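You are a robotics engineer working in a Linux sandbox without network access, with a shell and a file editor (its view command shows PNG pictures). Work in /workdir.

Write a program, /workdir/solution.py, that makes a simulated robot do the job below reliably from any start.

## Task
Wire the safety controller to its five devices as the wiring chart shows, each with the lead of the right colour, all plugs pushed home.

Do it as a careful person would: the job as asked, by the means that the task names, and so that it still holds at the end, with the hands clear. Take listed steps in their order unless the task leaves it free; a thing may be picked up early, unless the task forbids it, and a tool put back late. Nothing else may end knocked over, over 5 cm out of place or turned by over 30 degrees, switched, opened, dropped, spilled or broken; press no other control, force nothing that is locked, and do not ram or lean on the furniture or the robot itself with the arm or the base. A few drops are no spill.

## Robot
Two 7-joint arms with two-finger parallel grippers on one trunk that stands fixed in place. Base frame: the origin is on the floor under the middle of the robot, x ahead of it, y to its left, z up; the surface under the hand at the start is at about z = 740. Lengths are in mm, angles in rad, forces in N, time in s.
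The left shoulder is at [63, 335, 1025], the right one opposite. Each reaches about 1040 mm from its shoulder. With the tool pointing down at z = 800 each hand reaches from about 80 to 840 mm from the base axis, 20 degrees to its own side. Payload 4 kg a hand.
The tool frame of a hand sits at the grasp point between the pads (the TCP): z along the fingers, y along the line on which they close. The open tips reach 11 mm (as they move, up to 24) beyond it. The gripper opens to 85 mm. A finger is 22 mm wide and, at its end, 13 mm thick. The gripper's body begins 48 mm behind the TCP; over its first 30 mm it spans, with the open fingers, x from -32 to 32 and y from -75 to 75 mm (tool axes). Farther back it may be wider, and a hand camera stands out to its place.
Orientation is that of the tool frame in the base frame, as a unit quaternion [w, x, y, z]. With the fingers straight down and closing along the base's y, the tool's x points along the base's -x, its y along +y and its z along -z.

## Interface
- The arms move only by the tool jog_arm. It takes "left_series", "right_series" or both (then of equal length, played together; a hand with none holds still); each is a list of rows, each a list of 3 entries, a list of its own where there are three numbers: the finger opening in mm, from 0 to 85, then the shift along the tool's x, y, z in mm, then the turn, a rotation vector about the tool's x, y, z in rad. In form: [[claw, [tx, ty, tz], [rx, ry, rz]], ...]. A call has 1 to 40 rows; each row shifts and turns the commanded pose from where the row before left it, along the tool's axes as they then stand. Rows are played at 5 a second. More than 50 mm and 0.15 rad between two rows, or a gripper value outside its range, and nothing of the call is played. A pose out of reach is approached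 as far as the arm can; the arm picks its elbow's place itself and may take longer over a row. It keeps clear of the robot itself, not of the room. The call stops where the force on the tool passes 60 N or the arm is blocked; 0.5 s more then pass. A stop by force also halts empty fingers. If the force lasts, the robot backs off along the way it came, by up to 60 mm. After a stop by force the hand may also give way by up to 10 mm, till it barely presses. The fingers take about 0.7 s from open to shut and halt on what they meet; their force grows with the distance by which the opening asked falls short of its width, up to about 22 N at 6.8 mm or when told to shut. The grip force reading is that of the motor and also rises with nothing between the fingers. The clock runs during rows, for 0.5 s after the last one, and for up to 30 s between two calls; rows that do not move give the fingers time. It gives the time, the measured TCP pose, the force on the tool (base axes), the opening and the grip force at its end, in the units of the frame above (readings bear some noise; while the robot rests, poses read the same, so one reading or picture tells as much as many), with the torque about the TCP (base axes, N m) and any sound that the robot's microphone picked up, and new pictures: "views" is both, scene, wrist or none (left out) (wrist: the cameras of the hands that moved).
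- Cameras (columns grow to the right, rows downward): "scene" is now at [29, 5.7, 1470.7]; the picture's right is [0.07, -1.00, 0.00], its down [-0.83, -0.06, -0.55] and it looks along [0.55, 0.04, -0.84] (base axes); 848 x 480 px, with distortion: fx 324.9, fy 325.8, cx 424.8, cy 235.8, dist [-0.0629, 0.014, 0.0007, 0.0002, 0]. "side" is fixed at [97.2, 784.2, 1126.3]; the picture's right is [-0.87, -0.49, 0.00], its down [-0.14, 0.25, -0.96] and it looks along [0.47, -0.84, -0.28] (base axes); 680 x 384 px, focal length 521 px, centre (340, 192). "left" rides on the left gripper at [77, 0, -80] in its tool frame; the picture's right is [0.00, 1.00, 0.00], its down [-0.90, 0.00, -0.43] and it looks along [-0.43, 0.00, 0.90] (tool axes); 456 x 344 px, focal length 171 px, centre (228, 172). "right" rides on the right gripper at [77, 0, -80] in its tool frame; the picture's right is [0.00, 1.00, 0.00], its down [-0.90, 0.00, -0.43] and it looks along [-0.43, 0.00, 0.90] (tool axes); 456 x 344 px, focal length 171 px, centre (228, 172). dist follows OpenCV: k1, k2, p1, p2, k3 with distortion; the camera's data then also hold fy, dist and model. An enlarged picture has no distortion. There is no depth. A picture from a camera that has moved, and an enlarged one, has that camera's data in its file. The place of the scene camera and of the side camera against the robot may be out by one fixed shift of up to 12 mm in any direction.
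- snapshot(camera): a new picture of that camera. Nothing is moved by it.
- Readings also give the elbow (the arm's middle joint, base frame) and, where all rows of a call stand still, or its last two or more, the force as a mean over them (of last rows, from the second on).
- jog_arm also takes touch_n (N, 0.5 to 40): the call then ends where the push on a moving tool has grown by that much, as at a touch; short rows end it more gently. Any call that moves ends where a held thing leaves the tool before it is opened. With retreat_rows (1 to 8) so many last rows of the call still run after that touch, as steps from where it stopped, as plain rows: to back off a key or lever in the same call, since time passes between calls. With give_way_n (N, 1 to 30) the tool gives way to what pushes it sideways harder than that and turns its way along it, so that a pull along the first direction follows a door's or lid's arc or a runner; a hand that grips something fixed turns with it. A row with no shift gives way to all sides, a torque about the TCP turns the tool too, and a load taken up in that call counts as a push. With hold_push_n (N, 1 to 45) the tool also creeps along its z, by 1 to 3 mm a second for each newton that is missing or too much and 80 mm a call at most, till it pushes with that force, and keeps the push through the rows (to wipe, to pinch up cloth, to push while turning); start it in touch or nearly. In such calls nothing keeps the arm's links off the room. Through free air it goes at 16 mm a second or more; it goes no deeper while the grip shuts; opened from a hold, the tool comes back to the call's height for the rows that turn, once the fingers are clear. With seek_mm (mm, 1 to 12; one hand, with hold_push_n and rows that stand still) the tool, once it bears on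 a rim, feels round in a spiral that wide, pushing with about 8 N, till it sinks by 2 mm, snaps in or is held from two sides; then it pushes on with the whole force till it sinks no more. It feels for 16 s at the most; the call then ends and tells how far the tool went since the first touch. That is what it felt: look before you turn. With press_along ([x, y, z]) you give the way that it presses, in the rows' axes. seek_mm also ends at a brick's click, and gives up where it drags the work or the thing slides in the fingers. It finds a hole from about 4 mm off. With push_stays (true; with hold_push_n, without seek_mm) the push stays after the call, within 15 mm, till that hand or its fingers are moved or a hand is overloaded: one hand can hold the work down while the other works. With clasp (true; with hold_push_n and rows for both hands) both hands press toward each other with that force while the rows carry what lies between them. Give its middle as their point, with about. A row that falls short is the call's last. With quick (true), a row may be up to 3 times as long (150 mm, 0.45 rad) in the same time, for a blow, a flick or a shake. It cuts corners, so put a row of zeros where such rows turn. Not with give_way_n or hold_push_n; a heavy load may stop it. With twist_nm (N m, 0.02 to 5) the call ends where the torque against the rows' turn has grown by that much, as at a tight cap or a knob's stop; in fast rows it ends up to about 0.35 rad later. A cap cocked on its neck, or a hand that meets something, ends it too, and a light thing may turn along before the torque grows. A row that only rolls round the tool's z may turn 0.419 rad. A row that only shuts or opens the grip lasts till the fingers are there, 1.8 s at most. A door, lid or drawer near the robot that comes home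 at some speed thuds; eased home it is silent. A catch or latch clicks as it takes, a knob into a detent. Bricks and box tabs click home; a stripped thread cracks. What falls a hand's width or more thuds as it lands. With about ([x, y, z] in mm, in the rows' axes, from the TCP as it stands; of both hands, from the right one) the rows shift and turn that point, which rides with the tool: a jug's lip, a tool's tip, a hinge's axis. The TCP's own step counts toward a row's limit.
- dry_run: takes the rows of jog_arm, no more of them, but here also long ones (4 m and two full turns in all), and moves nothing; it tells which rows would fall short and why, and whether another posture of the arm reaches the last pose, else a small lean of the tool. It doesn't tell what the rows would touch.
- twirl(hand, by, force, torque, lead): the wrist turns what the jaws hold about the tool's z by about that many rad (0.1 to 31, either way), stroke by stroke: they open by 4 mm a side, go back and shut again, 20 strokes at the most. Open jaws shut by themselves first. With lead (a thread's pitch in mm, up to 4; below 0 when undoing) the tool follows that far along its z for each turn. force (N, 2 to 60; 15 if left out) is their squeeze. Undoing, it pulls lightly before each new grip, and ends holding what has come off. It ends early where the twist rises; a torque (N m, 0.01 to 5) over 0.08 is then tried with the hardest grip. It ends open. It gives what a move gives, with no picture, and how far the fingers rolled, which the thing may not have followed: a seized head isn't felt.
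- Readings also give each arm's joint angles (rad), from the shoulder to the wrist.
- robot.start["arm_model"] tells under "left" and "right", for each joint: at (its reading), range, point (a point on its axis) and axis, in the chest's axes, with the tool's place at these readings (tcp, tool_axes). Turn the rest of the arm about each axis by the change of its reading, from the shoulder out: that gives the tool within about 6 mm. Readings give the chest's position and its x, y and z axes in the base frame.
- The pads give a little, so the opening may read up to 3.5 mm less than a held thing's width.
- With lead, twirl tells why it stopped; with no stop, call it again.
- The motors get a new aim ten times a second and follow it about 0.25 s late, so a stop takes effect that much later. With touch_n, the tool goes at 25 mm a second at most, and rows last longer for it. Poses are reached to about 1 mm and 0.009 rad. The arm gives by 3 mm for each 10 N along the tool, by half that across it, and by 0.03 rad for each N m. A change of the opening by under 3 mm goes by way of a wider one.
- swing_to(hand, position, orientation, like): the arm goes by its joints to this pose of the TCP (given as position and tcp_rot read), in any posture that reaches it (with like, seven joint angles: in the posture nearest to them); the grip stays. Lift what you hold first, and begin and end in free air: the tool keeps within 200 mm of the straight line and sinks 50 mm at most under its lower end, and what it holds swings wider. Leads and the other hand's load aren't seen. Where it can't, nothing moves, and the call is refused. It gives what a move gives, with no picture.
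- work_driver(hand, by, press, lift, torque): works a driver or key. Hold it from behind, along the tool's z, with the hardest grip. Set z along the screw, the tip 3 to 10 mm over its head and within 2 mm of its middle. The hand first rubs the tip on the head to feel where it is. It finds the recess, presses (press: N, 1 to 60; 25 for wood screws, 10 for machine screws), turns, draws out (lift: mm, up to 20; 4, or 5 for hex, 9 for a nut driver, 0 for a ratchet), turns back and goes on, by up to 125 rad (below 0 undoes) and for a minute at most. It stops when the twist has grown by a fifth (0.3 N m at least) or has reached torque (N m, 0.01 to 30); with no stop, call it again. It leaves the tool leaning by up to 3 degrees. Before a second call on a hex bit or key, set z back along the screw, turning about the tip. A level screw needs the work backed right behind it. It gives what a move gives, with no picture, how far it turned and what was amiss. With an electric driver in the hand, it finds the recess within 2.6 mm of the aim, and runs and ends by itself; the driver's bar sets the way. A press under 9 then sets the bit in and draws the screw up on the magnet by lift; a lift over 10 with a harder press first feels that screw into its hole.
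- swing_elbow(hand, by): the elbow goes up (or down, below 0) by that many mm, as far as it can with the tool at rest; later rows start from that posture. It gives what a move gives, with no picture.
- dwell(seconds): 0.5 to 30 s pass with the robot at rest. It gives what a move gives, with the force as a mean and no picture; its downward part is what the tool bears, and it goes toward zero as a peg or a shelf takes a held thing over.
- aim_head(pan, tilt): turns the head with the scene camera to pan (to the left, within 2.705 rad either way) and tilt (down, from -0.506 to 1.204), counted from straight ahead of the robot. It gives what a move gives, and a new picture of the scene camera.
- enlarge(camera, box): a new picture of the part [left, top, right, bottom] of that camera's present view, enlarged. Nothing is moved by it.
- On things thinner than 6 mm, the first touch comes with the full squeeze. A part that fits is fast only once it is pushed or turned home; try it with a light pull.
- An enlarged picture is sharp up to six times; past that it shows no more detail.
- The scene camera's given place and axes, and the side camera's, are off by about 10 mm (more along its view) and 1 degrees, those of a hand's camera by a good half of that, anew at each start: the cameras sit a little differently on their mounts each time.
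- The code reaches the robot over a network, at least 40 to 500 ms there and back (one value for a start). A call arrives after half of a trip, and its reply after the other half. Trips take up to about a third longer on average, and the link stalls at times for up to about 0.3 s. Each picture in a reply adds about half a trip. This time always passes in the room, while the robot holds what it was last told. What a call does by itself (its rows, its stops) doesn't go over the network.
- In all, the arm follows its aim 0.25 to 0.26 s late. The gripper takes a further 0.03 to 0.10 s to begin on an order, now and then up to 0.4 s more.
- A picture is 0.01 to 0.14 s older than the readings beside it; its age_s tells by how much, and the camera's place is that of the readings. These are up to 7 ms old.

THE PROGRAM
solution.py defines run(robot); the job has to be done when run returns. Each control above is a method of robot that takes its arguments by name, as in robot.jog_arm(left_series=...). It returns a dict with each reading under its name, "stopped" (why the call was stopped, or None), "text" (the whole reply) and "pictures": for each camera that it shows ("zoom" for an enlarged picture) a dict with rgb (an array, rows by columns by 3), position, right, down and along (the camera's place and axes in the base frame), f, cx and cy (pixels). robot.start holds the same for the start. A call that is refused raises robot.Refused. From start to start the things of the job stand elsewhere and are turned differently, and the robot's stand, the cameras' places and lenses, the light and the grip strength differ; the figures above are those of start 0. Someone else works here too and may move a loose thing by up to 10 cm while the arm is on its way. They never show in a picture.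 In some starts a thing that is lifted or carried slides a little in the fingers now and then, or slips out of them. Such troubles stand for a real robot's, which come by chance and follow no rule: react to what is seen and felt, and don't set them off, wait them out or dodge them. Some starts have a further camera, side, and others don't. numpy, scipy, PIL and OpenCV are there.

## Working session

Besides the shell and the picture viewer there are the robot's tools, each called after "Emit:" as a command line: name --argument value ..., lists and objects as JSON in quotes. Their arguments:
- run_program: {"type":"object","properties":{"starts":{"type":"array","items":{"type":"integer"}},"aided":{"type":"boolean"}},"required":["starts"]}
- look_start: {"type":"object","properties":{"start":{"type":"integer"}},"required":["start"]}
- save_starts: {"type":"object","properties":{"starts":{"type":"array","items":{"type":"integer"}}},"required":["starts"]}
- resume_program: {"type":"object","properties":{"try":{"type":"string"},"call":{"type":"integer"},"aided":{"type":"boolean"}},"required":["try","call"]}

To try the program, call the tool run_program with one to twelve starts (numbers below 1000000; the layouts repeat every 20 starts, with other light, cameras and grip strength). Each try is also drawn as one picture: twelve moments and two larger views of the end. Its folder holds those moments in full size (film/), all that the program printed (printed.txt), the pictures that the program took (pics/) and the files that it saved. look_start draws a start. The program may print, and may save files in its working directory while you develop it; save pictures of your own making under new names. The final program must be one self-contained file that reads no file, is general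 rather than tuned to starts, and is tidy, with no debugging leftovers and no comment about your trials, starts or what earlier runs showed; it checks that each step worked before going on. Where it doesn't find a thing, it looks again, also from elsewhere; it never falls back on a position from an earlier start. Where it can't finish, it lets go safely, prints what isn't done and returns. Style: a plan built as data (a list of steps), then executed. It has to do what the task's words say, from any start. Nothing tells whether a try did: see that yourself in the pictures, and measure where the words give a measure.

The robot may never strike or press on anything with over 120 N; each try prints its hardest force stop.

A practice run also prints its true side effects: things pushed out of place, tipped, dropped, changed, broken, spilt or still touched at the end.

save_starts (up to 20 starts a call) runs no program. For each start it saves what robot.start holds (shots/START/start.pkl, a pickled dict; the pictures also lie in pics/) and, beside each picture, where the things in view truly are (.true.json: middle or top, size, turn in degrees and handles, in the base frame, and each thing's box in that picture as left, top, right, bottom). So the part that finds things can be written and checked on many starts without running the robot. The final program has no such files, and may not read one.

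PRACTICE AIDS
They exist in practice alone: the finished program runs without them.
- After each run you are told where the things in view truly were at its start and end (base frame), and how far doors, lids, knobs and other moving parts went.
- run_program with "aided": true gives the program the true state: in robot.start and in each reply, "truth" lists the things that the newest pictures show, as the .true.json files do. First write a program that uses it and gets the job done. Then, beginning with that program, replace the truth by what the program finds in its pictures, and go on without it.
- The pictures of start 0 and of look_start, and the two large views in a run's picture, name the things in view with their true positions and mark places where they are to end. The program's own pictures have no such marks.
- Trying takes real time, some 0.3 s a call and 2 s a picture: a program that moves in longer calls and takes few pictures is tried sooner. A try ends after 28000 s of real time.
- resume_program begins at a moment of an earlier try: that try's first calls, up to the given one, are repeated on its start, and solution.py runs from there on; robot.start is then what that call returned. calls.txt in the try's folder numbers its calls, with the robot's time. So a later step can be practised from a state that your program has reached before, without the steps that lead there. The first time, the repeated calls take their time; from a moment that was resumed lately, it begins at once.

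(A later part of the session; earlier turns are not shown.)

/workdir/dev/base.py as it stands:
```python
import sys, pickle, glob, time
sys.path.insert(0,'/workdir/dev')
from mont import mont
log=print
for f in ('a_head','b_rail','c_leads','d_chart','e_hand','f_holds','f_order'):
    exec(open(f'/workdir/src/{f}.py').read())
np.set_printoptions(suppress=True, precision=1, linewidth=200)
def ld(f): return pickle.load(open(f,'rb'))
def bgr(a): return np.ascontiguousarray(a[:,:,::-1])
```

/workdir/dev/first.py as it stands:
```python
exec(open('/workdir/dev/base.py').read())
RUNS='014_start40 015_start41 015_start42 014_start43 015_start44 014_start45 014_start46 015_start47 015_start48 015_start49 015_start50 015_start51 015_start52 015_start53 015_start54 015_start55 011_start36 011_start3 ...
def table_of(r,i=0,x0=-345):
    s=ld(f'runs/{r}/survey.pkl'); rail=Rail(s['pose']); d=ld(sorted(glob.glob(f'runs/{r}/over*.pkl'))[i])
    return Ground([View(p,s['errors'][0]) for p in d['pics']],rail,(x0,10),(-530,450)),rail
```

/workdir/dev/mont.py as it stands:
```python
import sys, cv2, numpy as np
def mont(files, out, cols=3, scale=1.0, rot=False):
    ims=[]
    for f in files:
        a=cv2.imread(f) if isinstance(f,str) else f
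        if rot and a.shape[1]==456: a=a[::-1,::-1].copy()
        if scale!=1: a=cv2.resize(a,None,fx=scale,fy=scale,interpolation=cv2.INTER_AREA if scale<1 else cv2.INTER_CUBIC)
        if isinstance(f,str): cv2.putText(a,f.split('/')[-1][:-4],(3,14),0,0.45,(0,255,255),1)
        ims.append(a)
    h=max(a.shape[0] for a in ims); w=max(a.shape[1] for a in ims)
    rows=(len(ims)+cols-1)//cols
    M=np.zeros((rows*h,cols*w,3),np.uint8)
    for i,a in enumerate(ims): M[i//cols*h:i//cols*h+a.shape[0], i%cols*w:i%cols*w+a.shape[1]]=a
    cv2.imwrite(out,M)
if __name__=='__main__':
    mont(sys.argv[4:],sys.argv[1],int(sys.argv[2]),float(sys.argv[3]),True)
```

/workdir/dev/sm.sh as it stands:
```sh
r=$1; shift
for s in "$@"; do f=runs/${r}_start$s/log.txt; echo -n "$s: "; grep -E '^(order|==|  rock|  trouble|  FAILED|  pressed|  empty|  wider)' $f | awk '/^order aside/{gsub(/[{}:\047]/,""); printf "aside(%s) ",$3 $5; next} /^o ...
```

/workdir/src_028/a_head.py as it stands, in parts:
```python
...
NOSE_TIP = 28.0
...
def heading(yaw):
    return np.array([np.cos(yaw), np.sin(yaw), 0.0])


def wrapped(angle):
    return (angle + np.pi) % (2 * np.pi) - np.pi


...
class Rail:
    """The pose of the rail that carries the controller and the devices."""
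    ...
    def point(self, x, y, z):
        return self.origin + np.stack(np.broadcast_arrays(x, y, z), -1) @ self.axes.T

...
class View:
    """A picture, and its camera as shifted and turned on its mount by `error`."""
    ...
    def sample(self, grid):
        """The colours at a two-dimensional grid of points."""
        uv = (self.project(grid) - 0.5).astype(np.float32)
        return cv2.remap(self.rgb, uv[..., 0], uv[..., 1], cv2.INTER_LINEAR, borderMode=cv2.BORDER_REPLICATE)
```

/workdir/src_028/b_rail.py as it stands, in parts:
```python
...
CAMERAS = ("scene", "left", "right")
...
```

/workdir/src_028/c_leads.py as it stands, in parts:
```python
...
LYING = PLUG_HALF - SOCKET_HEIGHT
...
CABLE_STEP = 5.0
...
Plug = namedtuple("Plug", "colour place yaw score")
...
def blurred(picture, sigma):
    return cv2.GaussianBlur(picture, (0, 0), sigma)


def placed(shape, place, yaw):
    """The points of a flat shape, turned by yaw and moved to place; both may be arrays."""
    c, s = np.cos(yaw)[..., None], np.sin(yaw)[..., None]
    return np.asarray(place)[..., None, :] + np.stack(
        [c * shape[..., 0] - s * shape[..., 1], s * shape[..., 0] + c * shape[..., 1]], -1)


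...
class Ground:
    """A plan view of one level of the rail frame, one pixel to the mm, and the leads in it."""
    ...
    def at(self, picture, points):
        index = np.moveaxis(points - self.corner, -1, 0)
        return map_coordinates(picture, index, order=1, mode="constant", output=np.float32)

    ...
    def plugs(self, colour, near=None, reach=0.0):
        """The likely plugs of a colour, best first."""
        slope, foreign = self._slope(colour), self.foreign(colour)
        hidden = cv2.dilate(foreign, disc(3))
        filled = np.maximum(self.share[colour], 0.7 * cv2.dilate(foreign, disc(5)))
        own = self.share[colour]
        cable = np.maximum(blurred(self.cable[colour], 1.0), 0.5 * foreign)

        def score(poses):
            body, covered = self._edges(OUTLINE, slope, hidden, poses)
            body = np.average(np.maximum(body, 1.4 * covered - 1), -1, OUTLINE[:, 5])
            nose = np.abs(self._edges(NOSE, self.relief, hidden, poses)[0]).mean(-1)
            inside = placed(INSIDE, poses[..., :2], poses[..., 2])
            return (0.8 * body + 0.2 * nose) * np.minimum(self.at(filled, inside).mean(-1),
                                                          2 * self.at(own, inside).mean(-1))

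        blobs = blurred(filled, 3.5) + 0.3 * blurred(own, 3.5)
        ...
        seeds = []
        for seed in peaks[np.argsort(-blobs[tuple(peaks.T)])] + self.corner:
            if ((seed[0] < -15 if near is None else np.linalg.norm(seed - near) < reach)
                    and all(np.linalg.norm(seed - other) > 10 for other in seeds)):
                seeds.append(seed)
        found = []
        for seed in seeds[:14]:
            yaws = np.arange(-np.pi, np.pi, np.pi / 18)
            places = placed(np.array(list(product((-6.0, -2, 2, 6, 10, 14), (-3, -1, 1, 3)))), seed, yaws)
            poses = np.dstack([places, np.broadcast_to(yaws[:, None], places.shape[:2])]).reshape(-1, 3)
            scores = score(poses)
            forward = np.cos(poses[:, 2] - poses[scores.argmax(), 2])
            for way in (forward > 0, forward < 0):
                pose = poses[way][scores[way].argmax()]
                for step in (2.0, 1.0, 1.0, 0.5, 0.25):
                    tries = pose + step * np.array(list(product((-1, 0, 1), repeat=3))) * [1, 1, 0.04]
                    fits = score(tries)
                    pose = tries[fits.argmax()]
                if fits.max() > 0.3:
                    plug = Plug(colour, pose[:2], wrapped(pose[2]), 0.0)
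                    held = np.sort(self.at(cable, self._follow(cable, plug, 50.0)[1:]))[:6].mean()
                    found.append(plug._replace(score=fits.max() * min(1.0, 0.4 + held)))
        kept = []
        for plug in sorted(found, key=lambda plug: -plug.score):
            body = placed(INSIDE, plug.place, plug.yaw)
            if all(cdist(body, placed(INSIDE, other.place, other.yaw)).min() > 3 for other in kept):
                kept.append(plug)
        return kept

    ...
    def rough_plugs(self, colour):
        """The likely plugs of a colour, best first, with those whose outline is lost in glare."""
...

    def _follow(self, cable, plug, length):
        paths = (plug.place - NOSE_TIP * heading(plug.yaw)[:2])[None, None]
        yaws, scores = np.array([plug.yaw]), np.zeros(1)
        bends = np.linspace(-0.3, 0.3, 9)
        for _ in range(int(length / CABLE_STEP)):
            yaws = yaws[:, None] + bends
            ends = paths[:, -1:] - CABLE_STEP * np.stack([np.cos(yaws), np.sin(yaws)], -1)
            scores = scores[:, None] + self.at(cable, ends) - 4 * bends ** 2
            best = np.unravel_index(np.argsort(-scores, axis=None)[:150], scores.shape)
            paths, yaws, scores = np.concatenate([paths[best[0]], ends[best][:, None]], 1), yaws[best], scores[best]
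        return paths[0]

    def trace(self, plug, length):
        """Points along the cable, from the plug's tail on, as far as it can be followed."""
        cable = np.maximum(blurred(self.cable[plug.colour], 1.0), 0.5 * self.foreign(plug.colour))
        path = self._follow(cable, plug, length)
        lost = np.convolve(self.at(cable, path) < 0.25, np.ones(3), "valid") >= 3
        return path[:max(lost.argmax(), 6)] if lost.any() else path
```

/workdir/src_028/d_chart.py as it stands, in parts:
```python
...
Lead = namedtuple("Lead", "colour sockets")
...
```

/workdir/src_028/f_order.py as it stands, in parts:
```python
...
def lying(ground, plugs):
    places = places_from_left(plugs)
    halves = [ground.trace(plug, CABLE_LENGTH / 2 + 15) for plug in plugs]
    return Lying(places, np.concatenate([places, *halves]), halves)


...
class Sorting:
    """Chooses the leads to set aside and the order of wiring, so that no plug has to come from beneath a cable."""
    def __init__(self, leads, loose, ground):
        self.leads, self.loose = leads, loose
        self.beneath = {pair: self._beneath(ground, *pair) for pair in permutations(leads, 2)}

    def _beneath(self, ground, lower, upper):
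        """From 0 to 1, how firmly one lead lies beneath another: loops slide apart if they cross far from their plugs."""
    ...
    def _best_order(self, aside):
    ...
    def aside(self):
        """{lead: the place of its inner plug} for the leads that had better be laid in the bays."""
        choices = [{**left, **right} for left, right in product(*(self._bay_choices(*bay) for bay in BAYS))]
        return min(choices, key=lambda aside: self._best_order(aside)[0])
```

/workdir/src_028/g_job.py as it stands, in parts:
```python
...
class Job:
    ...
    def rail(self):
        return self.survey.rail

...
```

View /workdir/v/a.png

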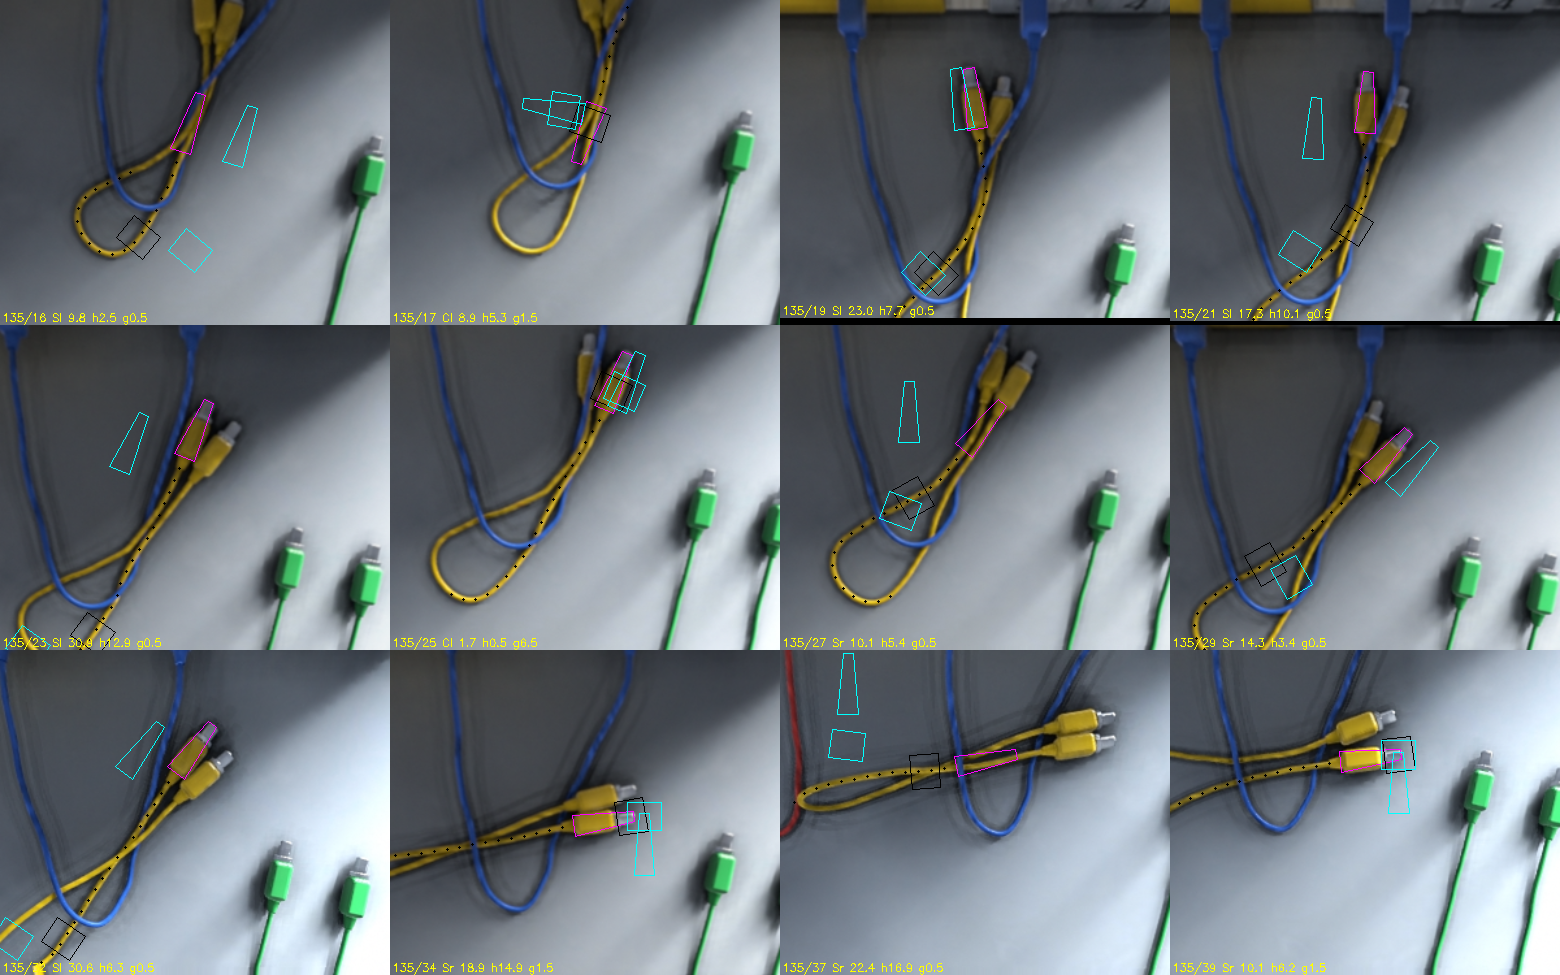

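```bash
cd /workdir && cat dev/t28.py; ls -d runs/*_start{15,35,55,75,95,135} 2>/dev/null | tr '\n' ' '; bash dev/sm.sh 024 95; python dev/t28.py 028_start135; ls runs/02[2-8]*/near*.pkl | wc -l
```

```text
exec(open('/workdir/dev/first.py').read())
LEADS=[Lead('red',(1,2)),Lead('yellow',(0,3)),Lead('green',(4,8)),Lead('blue',(5,7)),Lead('white',(6,9))]
for r in sys.argv[1:]:
  for x0 in (-345,-410):
    g,rail=table_of(r,0,x0)
    S=Sorting(LEADS,{l:lying(g,g.rough_plugs(l.colour)[:2]) for l in LEADS},g); a=S.aside(); c,o=S._best_order(a); c0,o0=S._best_order({})
    print(r,x0,'over:',[u.colour[0]+'/'+l.colour[0]+'%.1f'%v for (l,u),v in S.beneath.items() if v],{k.colour[0]:int(v) for k,v in a.items()},''.join(l.colour[0] for l in o),'%.1f'%c,'| plain',''.join(l.colour[0] for l in o0),'%.1f'%c0, int(sum(np.abs(S.loose[l].plugs).sum() for l in LEADS)))
runs/005_start15 runs/011_start35 runs/015_start55 runs/021_start75 runs/024_start95 runs/025_start75 runs/028_start135 95: aside(white) wa wa | y0 y3 b7~ b7 b5 [wider [ 0.5 -1.1] g4 g8 [plug_slipped] g8~ g8 r2~ r2 r1~ r1 w6 w9 |   gaps -0.5 0.0 0.5 1.5 2.0 0.5 -1.0 0.0 0.5 1.5 10 snap 1 thud 
028_start135 -345 over: ['b/y0.6', 'y/b1.0'] {'w': -395} brygw 4.8 | plain wbryg 5.6 2890
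028_start135 -410 over: ['b/y0.6', 'y/b1.0'] {'w': -395} brygw 4.8 | plain wbryg 5.6 2890
693
```

```bash
cd /workdir && cat dev/first.py | head -30; cat > dev/t34.py <<'EOF'
exec(open('/workdir/dev/base.py').read())
from multiprocessing import Pool
import random
AHEAD=np.array([[(s,t) for t in range(-6,7,2)] for s in (16,22,28,34,40)],float)
def one(f):
    r=f.split('/')[1]; s=ld(f'runs/{r}/survey.pkl'); rail=Rail(s['pose']); d=ld(f)
    v=View(d['pic'],s['errors'][CAMERAS.index(d['side'])]); g=Ground([v],rail,d['xs'],d['ys']); out=[]
    for p in g.plugs(d['colour'],d['place'],140.):
        if p.score>0.33 and p.place[0]<-10:
            th=g.at(g.cable[p.colour],placed(AHEAD.reshape(-1,2),p.place,p.yaw)).reshape(5,-1).max(1)
            Y,X=np.meshgrid(np.arange(26,-26,-.6),np.arange(50,-50,-.6))
            P=placed(np.stack([X,Y],-1).reshape(-1,2),p.place,p.yaw).reshape(*X.shape,2)
            out.append((r[1:3]+'_'+r[9:]+'/'+f[-6:-4],p.colour,p.score,th,bgr(v.sample(rail.point(P[...,0],P[...,1],LYING)))))
    return out
fs=sorted(glob.glob('runs/02[2-8]*/near*.pkl'))
with Pool(2) as p: R=sum(p.map(one,fs),[])
pickle.dump(R,open('dev/thr.pkl','wb')); print(len(R))
EOF
time python dev/t34.py
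```

```text
exec(open('/workdir/dev/base.py').read())
RUNS='014_start40 015_start41 015_start42 014_start43 015_start44 014_start45 014_start46 015_start47 015_start48 015_start49 015_start50 015_start51 015_start52 015_start53 015_start54 015_start55 011_start36 011_start37 009_start18 011_start39'.split()
def table_of(r,i=0,x0=-345):
    s=ld(f'runs/{r}/survey.pkl'); rail=Rail(s['pose']); d=ld(sorted(glob.glob(f'runs/{r}/over*.pkl'))[i])
    return Ground([View(p,s['errors'][0]) for p in d['pics']],rail,(x0,10),(-530,450)),rail
1045
real	1m30.386s
user	2m50.068s
sys	0m3.426s
```

```bash
cd /workdir && cat > dev/t35.py <<'EOF'
exec(open('/workdir/dev/base.py').read())
R=ld('dev/thr.pkl')
def show(rows,f,cols=17):
    ims=[]
    for n,c,s,th,im in rows:
        im=im.copy(); cv2.putText(im,'%.2f %.1f'%(s,th.min()),(1,10),0,0.36,(0,255,255),1); cv2.putText(im,n,(1,162),0,0.34,(0,255,255),1); ims.append(im)
    mont(ims,f,cols)
A=sorted([r for r in R if r[3].min()>0.4],key=lambda r:-r[2]); B=sorted([r for r in R if r[3].min()<=0.4 and r[2]<0.66],key=lambda r:-r[2])
print(len(A),len(B)); show(A[:51],'v/a.png'); show(B[:85],'v/b.png')
EOF
python dev/t35.py
```

```text
26 100
```

View /workdir/v/a.png

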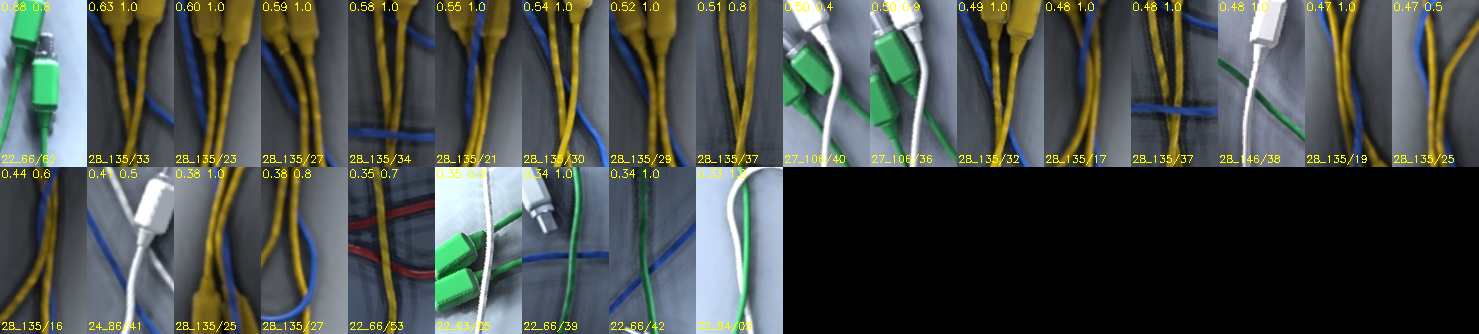

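View /workdir/v/b.png

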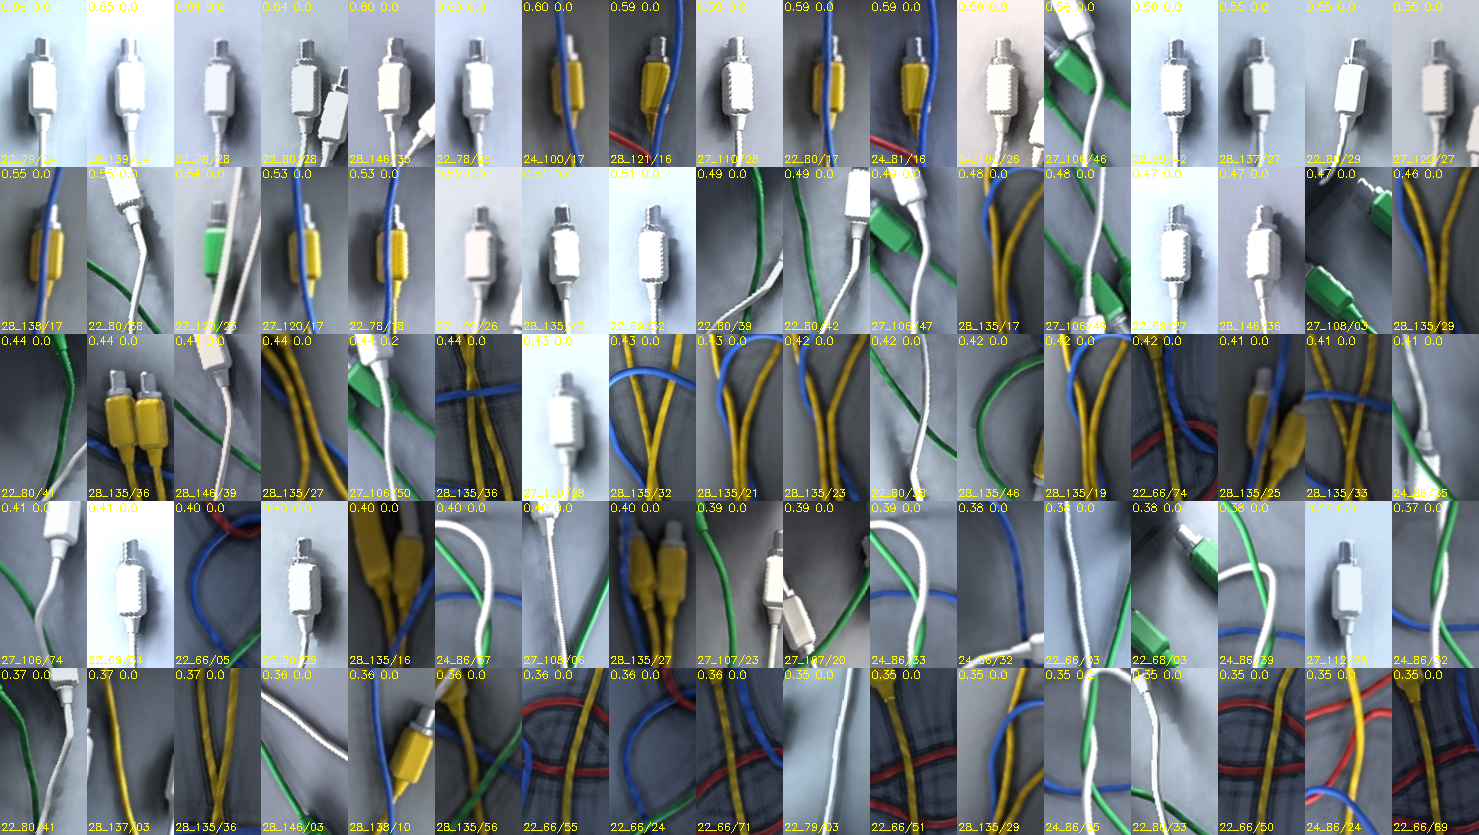

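```bash
cd /workdir && python - <<'EOF'
s=open('dev/t34.py').read()
s=s.replace("th=g.at(g.cable[p.colour],placed(AHEAD.reshape(-1,2),p.place,p.yaw)).reshape(5,-1).max(1)",
"own=blurred(g.cable[p.colour],1.0); q=p._replace(place=p.place-16*heading(p.yaw)[:2],yaw=p.yaw+np.pi); th=np.sort(g.at(own,g._follow(own,q,35.0)[1:]))[2:3]")
open('dev/t34.py','w').write(s)
s=open('dev/t35.py').read()
s=s.replace("'%.2f %.1f'%(s,th.min())","'%s %.2f %.1f'%(c[0],s,th.min())").replace("A[:51]","A[:68]").replace("B[:85]","[b for b in B if b[2]<0.6][:68]")
open('dev/t35.py','w').write(s)
EOF
python dev/t34.py; python dev/t35.py
```

```text
1045
41 85
```

View /workdir/v/a.png

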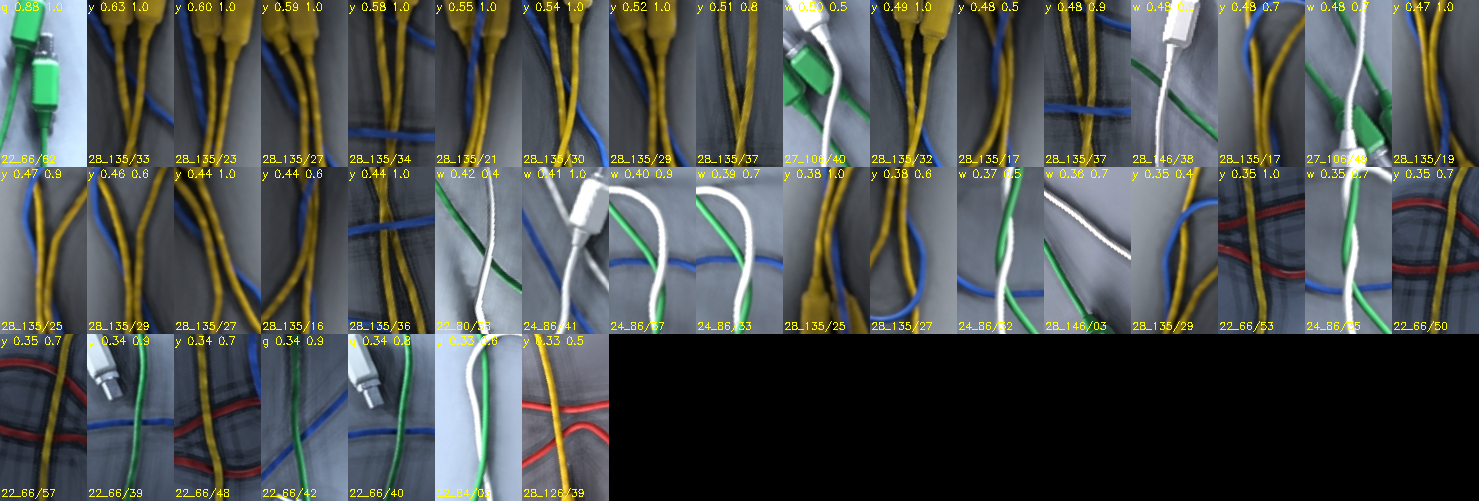

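View /workdir/v/b.png

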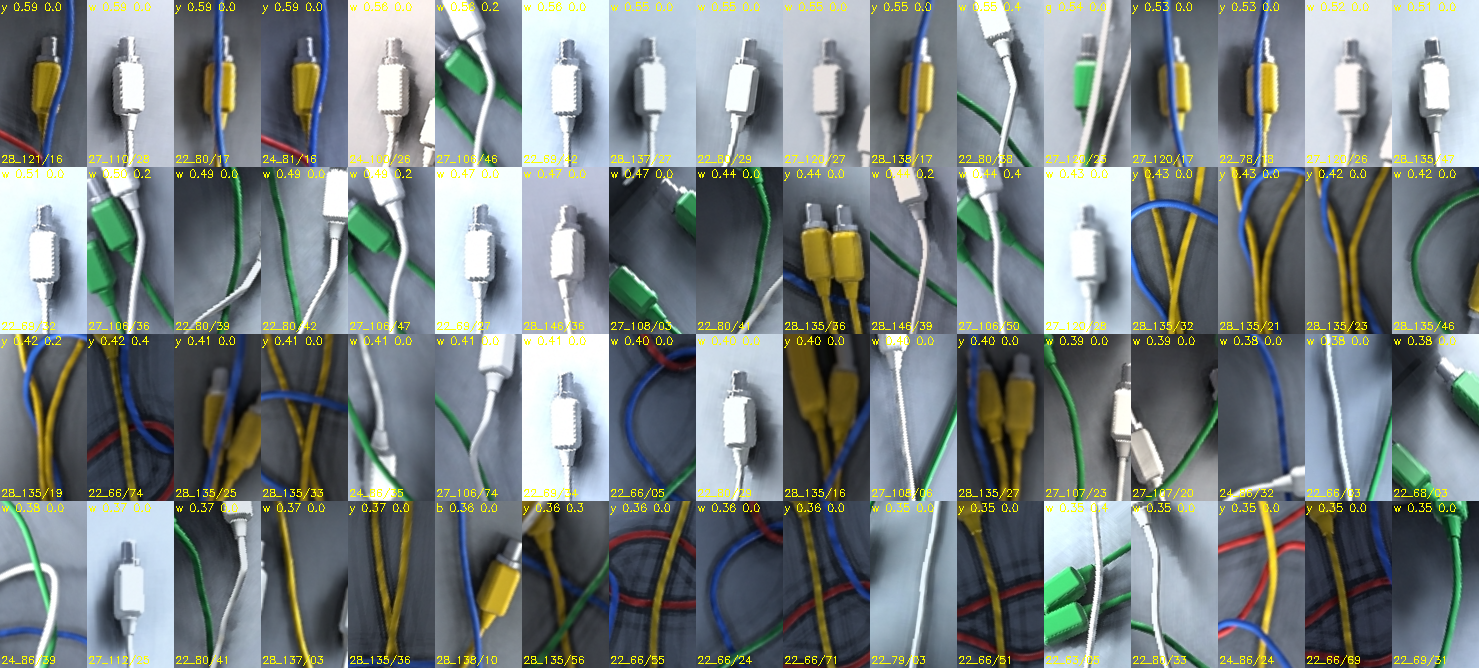

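```bash
cd /workdir && python - <<'EOF'
p='src/c_leads.py'; s=open(p).read()
old=s[s.index('                if fits.max() > 0.3:\n                    plug = Plug(colour, pose[:2]'):s.index('        kept = []\n        for plug in sorted(found')]
new='''                if fits.max() > 0.3:
                    found.append(Plug(colour, pose[:2], wrapped(pose[2]), fits.max() * ends_cable(pose[:2], pose[2])))
'''
s=s.replace(old,new)
s=s.replace('''        cable = np.maximum(blurred(self.cable[colour], 1.0), 0.5 * foreign)

        def score(poses):''','''        own_cable = blurred(self.cable[colour], 1.0)
        cable = np.maximum(own_cable, 0.5 * foreign)

        def ends_cable(place, yaw):
            """One, if a cable leaves the tail and none runs on from the front."""
            behind = self.at(cable, self._follow(cable, place, yaw, -NOSE_TIP, 50.0)[1:])
            ahead = self.at(own_cable, self._follow(own_cable, place, yaw, 12.0, 35.0)[1:])
            return min(1.0, 0.4 + np.sort(behind)[:6].mean()) * (1 - 0.4 * np.sort(ahead)[2])

        def score(poses):''')
old=s[s.index('    def _follow(self, cable, plug, length):'):s.index('        bends = np.linspace(-0.3, 0.3, 9)')]
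new='''    def _follow(self, cable, place, yaw, start, length):
        """The likeliest course of a cable that leads away from a plug, from `start` along its axis on."""
        paths = (place + start * heading(yaw)[:2])[None, None]
        yaws, scores = np.array([yaw + np.pi * (start < 0)]), np.zeros(1)
'''
s=s.replace(old,new)
s=s.replace('ends = paths[:, -1:] - CABLE_STEP *','ends = paths[:, -1:] + CABLE_STEP *')
s=s.replace('path = self._follow(cable, plug, length)','path = self._follow(cable, plug.place, plug.yaw, -NOSE_TIP, length)')
s=s.replace('(-3, -1, 1, 3)))), seed, yaws)','(-7, -4, -1.3, 1.3, 4, 7)))), seed, yaws)')
open(p,'w').write(s)
EOF
cat > dev/t36.py <<'EOF'
# compare plug detections of the present src with those of a snapshot, over all stored close views
import sys
from multiprocessing import Pool
exec(open('/workdir/dev/base.py').read())
OLD={'log':print}
for f in ('a_head','b_rail','c_leads'): exec(open(f'/workdir/{sys.argv[1]}/{f}.py').read(),OLD)
def one(f):
    r=f.split('/')[1]; s=ld(f'runs/{r}/survey.pkl'); rail=Rail(s['pose']); d=ld(f)
    v=View(d['pic'],s['errors'][CAMERAS.index(d['side'])]); out=[]
    for G in (OLD['Ground'],Ground):
        ps=[p for p in G([v],rail,d['xs'],d['ys']).plugs(d['colour'],d['place'],140.) if p.score>0.35 and p.place[0]<-10]
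        p=max(ps,key=lambda p:p.score-np.linalg.norm(p.place-d['place'])/120) if ps else None
        out.append(None if p is None else (*p.place,p.yaw,p.score))
    a,b=out
    if (a is None)!=(b is None) or a and (np.hypot(a[0]-b[0],a[1]-b[1])>1.5 or abs(wrapped(a[2]-b[2]))>0.08 or abs(a[3]-b[3])>0.1):
        return r[1:3]+'_'+r[9:]+'/'+f[-6:-4],d['colour'],a and np.round(a,2).tolist(),b and np.round(b,2).tolist()
fs=sorted(glob.glob(sys.argv[2]+'/near*.pkl'))
with Pool(2) as p:
    for x in p.map(one,fs):
        if x: print(*x)
EOF
python dev/t36.py src_028 'runs/02[2-8]*'
```

```text
22_63/20 yellow [-103.88, -18.48, -1.14, 0.92] [-103.12, -20.08, -1.15, 0.93]
22_66/62 green [-178.03, -385.99, -0.38, 0.88] [-139.15, -391.62, -0.59, 0.89]
22_69/33 white [-126.64, -385.48, -1.27, 0.78] [-125.92, -388.33, -1.28, 0.71]
22_78/18 yellow [-140.2, 2.11, 0.27, 0.88] [-141.8, 1.64, 0.27, 0.88]
22_79/18 yellow [-123.64, -18.73, -1.24, 0.92] [-123.17, -20.33, -1.25, 0.92]
22_80/05 white [-193.51, -143.53, 1.21, 0.76] [-192.54, -141.18, 1.21, 0.75]
22_80/29 white [-177.89, -405.89, -1.43, 0.55] [-179.05, -406.0, -1.58, 0.73]
22_80/41 white [-47.92, -269.48, -0.65, 0.84] [-45.87, -270.71, -0.65, 0.85]
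22_80/44 white [-52.27, -251.38, -0.61, 0.87] [-50.62, -252.62, -0.61, 0.87]
24_100/05 white [-189.26, -137.53, 1.18, 0.81] [-190.29, -140.18, 1.18, 0.88]
24_86/25 yellow [-97.26, -65.47, -1.21, 0.9] [-98.04, -63.32, -1.21, 0.9]
27_103/20 yellow [-105.63, -18.95, -1.14, 0.88] [-104.62, -21.3, -1.14, 0.89]
27_108/23 green [-52.37, -291.23, -0.98, 0.89] [-53.63, -289.13, -0.98, 0.91]
27_108/24 green [-98.48, -213.17, -0.85, 0.87] [-97.46, -215.37, -0.88, 0.9]
27_108/28 white [-122.64, -376.73, -1.22, 0.68] [-123.67, -374.08, -1.23, 0.82]
27_110/20 green [-82.88, -289.45, -1.09, 0.91] [-81.87, -291.3, -1.08, 0.92]
27_120/05 white [-190.51, -140.28, 1.22, 0.79] [-189.79, -138.43, 1.22, 0.74]
28_121/16 yellow [-89.05, -14.42, -0.17, 0.59] [-88.49, -15.62, -0.27, 0.6]
28_135/16 yellow [-156.27, -90.61, -0.33, 0.44] [-86.45, -116.06, -0.46, 0.53]
28_135/17 yellow [-175.47, -114.26, 2.81, 0.48] None
28_135/25 yellow [-136.86, -140.13, 2.78, 0.38] [-99.07, -161.41, -0.4, 0.73]
28_135/27 yellow [-132.42, -134.23, -0.69, 0.59] [-132.37, -134.46, -0.69, 0.35]
28_135/36 yellow [-141.0, -135.75, -1.52, 0.44] [-136.06, -135.94, -1.38, 0.72]
28_135/37 yellow [-165.47, -60.74, -1.38, 0.48] [-135.56, -136.44, -1.36, 0.69]
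28_137/24 green [-65.87, -292.95, -1.03, 0.89] [-64.63, -294.85, -1.03, 0.9]
28_137/25 green [-103.37, -284.23, -0.99, 0.9] [-104.88, -282.13, -1.0, 0.89]
28_146/27 green [-122.77, -380.36, -0.38, 0.75] [-124.92, -379.33, -0.37, 0.74]
```

```bash
cd /workdir && cat > dev/t37.py <<'EOF'
exec(open('/workdir/dev/first.py').read())
from multiprocessing import Pool
LEADS=[Lead('red',(1,2)),Lead('yellow',(0,3)),Lead('green',(4,8)),Lead('blue',(5,7)),Lead('white',(6,9))]
def one(r):
    g,rail=table_of(r,0)
    S=Sorting(LEADS,{l:lying(g,g.rough_plugs(l.colour)[:2]) for l in LEADS},g); base=S._hook; out=''
    for k in (1,1.4,2):
        S._hook=lambda a,b,c: base(a,b,c)*(k if base(a,b,c)>0.81*S.beneath[a,b] else 1)
        a=S.aside(); c,o=S._best_order(a); out+=' | %s %s %.1f'%(''.join(l.colour[0] for l in a),''.join(l.colour[0] for l in o),c)
    return int(r.split('start')[1])%20,r,' '.join(u.colour[0]+'/'+l.colour[0]+'%.1f'%v for (l,u),v in S.beneath.items() if v),out
rs=[f.split('/')[1] for f in sorted(glob.glob('runs/02[1478]*/over001.pkl'))]
with Pool(2) as p:
    for x in sorted(p.map(one,rs)): print(*x)
EOF
python dev/t37.py
```

```text
0 021_start60 b/r1.0 w/g1.0 g/w0.3  | w brygw 2.7 | w brygw 3.0 | w brygw 3.4
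0 024_start100 b/r1.0 w/g1.0 g/w0.3  | w brygw 2.7 | w brygw 3.0 | w brygw 3.4
0 027_start120 b/r1.0 w/g1.0 g/w0.3  | w brygw 2.7 | w brygw 3.0 | w brygw 3.3
1 021_start61 b/r0.6 w/y0.2 r/b0.2  | w brygw 2.7 | w brygw 2.7 | w brygw 2.7
1 024_start81 b/r0.6 w/y0.2 r/b0.2  | w brygw 2.7 | w brygw 2.7 | w brygw 2.7
1 028_start121 b/r0.6 w/y0.2 r/b0.2  | w brygw 2.7 | w brygw 2.7 | w brygw 2.7
2 027_start102   | w brygw 2.3 | w brygw 2.3 | w brygw 2.3
3 027_start103 w/g0.6  | w brygw 2.4 | w brygw 2.4 | w brygw 2.4
4 021_start64 w/g0.2 g/w0.9  | g wbryg 3.7 | g wbryg 3.7 | g wbryg 3.7
4 027_start104 w/g0.2 g/w0.9  | g wbryg 3.7 | g wbryg 3.7 | g wbryg 3.7
5 024_start85 b/y1.0 w/y0.6 y/b0.3  | w brygw 3.5 | w brygw 3.8 | w brygw 4.4
5 028_start125 b/y1.0 y/b0.3  | w brygw 3.5 | w brygw 3.8 | w brygw 4.3
6 024_start86 b/r1.0 r/b0.3  | w brygw 2.3 | w brygw 2.3 | w brygw 2.3
6 027_start106 b/r1.0 r/b0.3 g/w0.5  | w brygw 3.5 | g wbryg 3.9 | g wbryg 3.9
6 028_start126 b/r1.0 r/b0.3  | w brygw 2.3 | w brygw 2.3 | w brygw 2.3
6 028_start146 b/r1.0 r/b0.3  | w brygw 2.3 | w brygw 2.3 | w brygw 2.3
7 021_start67 g/w0.5  |  brygw 3.2 |  brygw 3.2 |  brygw 3.2
7 027_start107 g/w0.6  |  brygw 3.2 |  brygw 3.2 |  brygw 3.2
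8 027_start108   | w brygw 2.9 | w brygw 2.9 | w brygw 2.9
9 024_start89   | w brygw 2.1 | w brygw 2.1 | w brygw 2.1
9 028_start129   | w brygw 2.1 | w brygw 2.1 | w brygw 2.1
10 021_start70 w/y0.4 y/b0.5 w/b0.3  | w ybgrw 3.8 | w ybgrw 3.8 | w ybgrw 3.8
10 027_start110 w/y0.4 y/b0.5  | w ybgrw 3.8 | w ybgrw 3.8 | w ybgrw 3.8
11 027_start111 r/b0.6  | rw brygw 3.6 | rw brygw 3.6 | rw brygw 3.6
12 021_start72 b/y1.0 y/b0.6  | w brygw 3.6 | w brygw 4.1 | w brygw 5.0
12 027_start112 b/y1.0 y/b0.6  | w brygw 3.6 | w brygw 4.2 | w brygw 5.1
13 028_start133 b/y0.8 w/y0.6  | w brygw 2.4 | w brygw 2.4 | w brygw 2.4
14 028_start134 w/y0.9  | w brygw 2.6 | w brygw 2.6 | w brygw 2.6
15 021_start75 b/y0.2 y/b1.0  | w ybgrw 4.4 | w ybgrw 4.6 | w ybgrw 4.9
15 024_start95 y/b1.0  | w ybgrw 3.9 | w ybgrw 3.9 | w ybgrw 3.9
15 028_start135 b/y0.6 y/b1.0  | w brygw 4.8 | w brygw 5.8 | w ybgrw 6.7
16 021_start76 y/w1.0  | w brygw 3.8 | w brygw 3.8 | w brygw 3.8
16 028_start136 y/w1.0  | w brygw 3.8 | w brygw 3.8 | w brygw 3.8
17 021_start77 w/y0.4  | w brygw 2.9 | w brygw 2.9 | w brygw 2.9
17 028_start137 w/y0.5  | w brygw 2.9 | w brygw 2.9 | w brygw 2.9
18 028_start138   | w brygw 2.1 | w brygw 2.1 | w brygw 2.1
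19 028_start139 r/b0.8  | w brygw 2.8 | w brygw 2.8 | w brygw 2.8
```

```bash
cd /workdir && python - <<'EOF'
p='src/f_order.py'; s=open(p).read()
s=s.replace('''        self.beneath = {pair: self._beneath(ground, *pair) for pair in permutations(leads, 2)}
''','''        firmness = {pair: self._beneath(ground, *pair) for pair in permutations(leads, 2)}
        # Of two woven leads, the one that is on top near the plugs slides out of the other.
        self.beneath = {pair: firm * (0.3 if firmness[pair[::-1]] > firm else 1.0) for pair, firm in firmness.items()}
''')
open(p,'w').write(s)
EOF
python dev/t28.py 028_start135 021_start75 027_start112 027_start120 027_start104| grep -- -345; python dev/ov.py 028_start126:0,2,3,6,7,8,9,10,11,12,13,14;  grep -A14 'yellow 0 \[-58.  -3.\]' runs/028_start126/log.txt | cut -c1-200
```

```text
028_start135 -345 over: ['b/y0.2', 'y/b1.0'] {'w': -395} ybgrw 4.4 | plain ywbgr 4.6 2891
021_start75 -345 over: ['b/y0.1', 'y/b1.0'] {'w': -395} ybgrw 4.1 | plain ywbgr 4.4 2884
027_start112 -345 over: ['b/y1.0', 'y/b0.2'] {'w': -395} brygw 2.5 | plain wbryg 3.9 2425
027_start120 -345 over: ['b/r1.0', 'w/g1.0', 'g/w0.1'] {'w': -395} brygw 2.3 | plain wbryg 3.4 2675
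027_start104 -345 over: ['w/g0.1', 'g/w0.9'] {'g': -395} wbryg 3.5 | plain brygw 3.9 2755
== yellow 0 [-58.  -3.] -0.04 Carry l 0.1 plug 1.5 h90 via309 
      left t 644.5 p [626.1 -70.7 842.2] F [-0.5, -0.4, 0.3] w 0.0 None [] 
      left t 647.4 p [626.  -70.7 784.3] F [-0.7, 0.3, 0.1] w 0.0 None [] 5
      left t 649.1 p [625.8 -70.7 784.2] F [0.6, 0.6, 0.4] w 26.2 None [] 
      left t 650.7 p [626.5 -72.  768. ] F [-0.3, 0.1, 0.2] w 26.2 None [] 5
  down [0.8 0.1 0.7]
      left t 652.2 p [626.5 -71.9 768. ] F [-0.4, 0.2, 0.6] w 16.0 None [] 
      left t 656.5 p [612.5 -46.9 842.3] F [-0.8, 0.6, 0.5] w 0.3 stopped in row 6 (left hand): the held thing left the tool; the commanded pose is now the measured one [] 4
  trouble the plug slipped out of the fingers
      left t 658.3 p [612.6 -47.  841.9] F [0.5, -0.6, -0.5] w 26.0 None [] 
      left t 664.1 p [583.7 -46.7 953.1] F [-0.1, -0.3, 0.2] w 26.0 None [] 3
      left t 665.9 p [583.7 -46.7 953.1] F [0.5, 0.5, 0.2] w 0.0 None [] 
      left t 670.2 p [ 331.3  461.2 1079.5] F [0.5, -0.3, -0.1] w 0.0 None [] 
  kept over026
      right t 676.8 p [653.2 -58.4 952.9] F [0.1, 0.9, 0.5] w 0.2 None [] 
```

View /workdir/v/b.png

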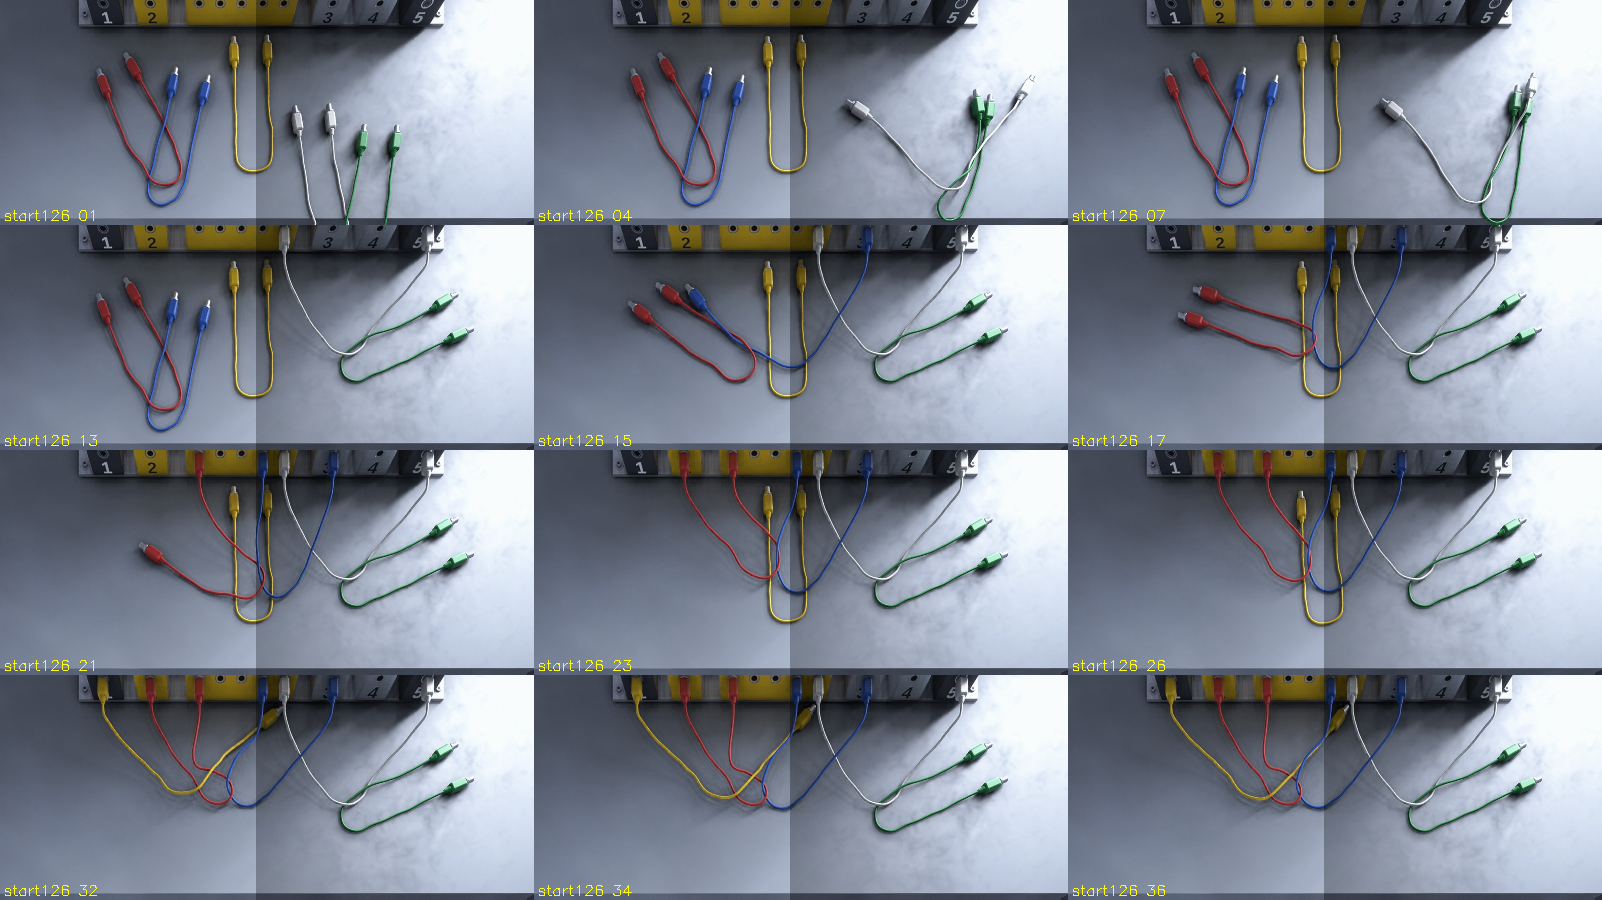

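```bash
cd /workdir && cat > dev/t38.py <<'EOF'
exec(open('/workdir/dev/first.py').read())
g,rail=table_of(sys.argv[1],int(sys.argv[2]))
for p in g.rough_plugs(sys.argv[3]): print(p)
print(); 
for p in g.plugs(sys.argv[3]): print(p)
EOF
python dev/t38.py 028_start126 2 white; grep -E 'look|^==' runs/028_start126/log.txt | head -6 | sed -e 's/array//g' -e 's/np.float64//g' -e 's/np.float32//g' | cut -c1-220; cat dev/t23.py
```

```text
Plug(colour='white', place=array([-321.6, -331.8]), yaw=np.float64(2.852526803190921), score=np.float64(0.5591924929138612))
Plug(colour='white', place=array([-115.8, -450.4]), yaw=np.float32(-0.4313227), score=np.float32(0.76722205))
Plug(colour='white', place=array([-174.8, -150.6]), yaw=np.float32(2.2647238), score=np.float32(0.70746654))
Plug(colour='white', place=array([-129. , -130.7]), yaw=np.float32(1.1586682), score=np.float32(0.4417312))
Plug(colour='white', place=array([-170.6, -403.4]), yaw=np.float64(-0.513598775598302), score=np.float64(0.5111818152190132))
Plug(colour='white', place=array([-134. , -399.4]), yaw=np.float64(-0.32906585039886904), score=np.float64(0.35133180745720183))
Plug(colour='white', place=array([-270.2, -325.6]), yaw=np.float64(2.453460952792055), score=np.float64(0.32917132856217324))
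Plug(colour='white', place=array([-204.2, -350.3]), yaw=np.float64(-0.050000000000003375), score=np.float64(0.2488023889500474))
Plug(colour='white', place=array([-150.6, -154. ]), yaw=np.float64(1.171730476396026), score=np.float64(0.15016505244074965))

Plug(colour='white', place=array([-321.6, -331.8]), yaw=np.float64(2.852526803190921), score=np.float64(0.5591924929138612))
Plug(colour='white', place=array([-170.6, -403.4]), yaw=np.float64(-0.513598775598302), score=np.float64(0.5111818152190132))
Plug(colour='white', place=array([-134. , -399.4]), yaw=np.float64(-0.32906585039886904), score=np.float64(0.35133180745720183))
Plug(colour='white', place=array([-270.2, -325.6]), yaw=np.float64(2.453460952792055), score=np.float64(0.32917132856217324))
Plug(colour='white', place=array([-104.4, -464.2]), yaw=np.float64(-0.6481317007977347), score=np.float64(0.3099699508323619))
Plug(colour='white', place=array([-204.2, -350.3]), yaw=np.float64(-0.050000000000003375), score=np.float64(0.2488023889500474))
Plug(colour='white', place=array([-150.6, -154. ]), yaw=np.float64(1.171730476396026), score=np.float64(0.15016505244074965))
  look right [-165.5 -166.8] [(([-172.9, -104.6]), (0.15), (0.93)), (([-169. , -163.9]), (0.11), (0.91))]
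== white None [-169. -164.] 0.11 Carry r 0.1 plug 1.5 h160 
  look right [-321.5 -331.8] []
  look right [-115.8 -450.4] [(([-111.1, -454.4]), (-0.51), (0.7))]
== white None [-111. -454.] -0.51 Carry r 0.1 plug 1.5 h160 
  look right [-173.6 -148.7] [(([-150.9, -154.5]), (0.87), (0.8))]
import sys,pickle,glob,numpy as np
from multiprocessing import Pool
def load(d):
    ns={'log':print,'__name__':'m'}
    for f in ('a_head','b_rail','c_leads'): exec(open(f'/workdir/{d}/{f}.py').read(),ns)
    return ns
V=[load('src_022'),load('src')]
def ld(f): return pickle.load(open(f,'rb'))
def one(f):
    d=ld(f)
    if d['colour']!='white': return None
    r=f.split('/')[1]; s=ld(f'runs/{r}/survey.pkl'); out=[]
    for ns in V:
        rail=ns['Rail'](s['pose']); v=ns['View'](d['pic'],s['errors'][ns['CAMERAS'].index(d['side'])]); g=ns['Ground']([v],rail,d['xs'],d['ys'])
        out.append([(round(p.place[0]),round(p.place[1]),round(float(p.yaw),2),round(float(p.score),2)) for p in g.plugs('white',d['place'],140.) if p.score>0.3 and p.place[0]<-10])
    return f,out
if __name__=='__main__':
    R=[x for x in Pool(4).map(one,sorted(glob.glob('runs/02[012]_*/near*.pkl'))) if x]
    n=0
    for f,(a,b) in R:
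        a=[p for p in a if p[3]>0.38]; b=[p for p in b if p[3]>0.38]
        same=len(a)==len(b) and all(any(abs(p[0]-q[0])+abs(p[1]-q[1])<3 and abs(p[2]-q[2])<0.08 and abs(p[3]-q[3])<0.1 for q in b) for p in a)
        if not same or any(p[3]<0.6 for p in b): print(f[5:-4],a,'->',b)
        n+=same
    print(n,len(R))
```

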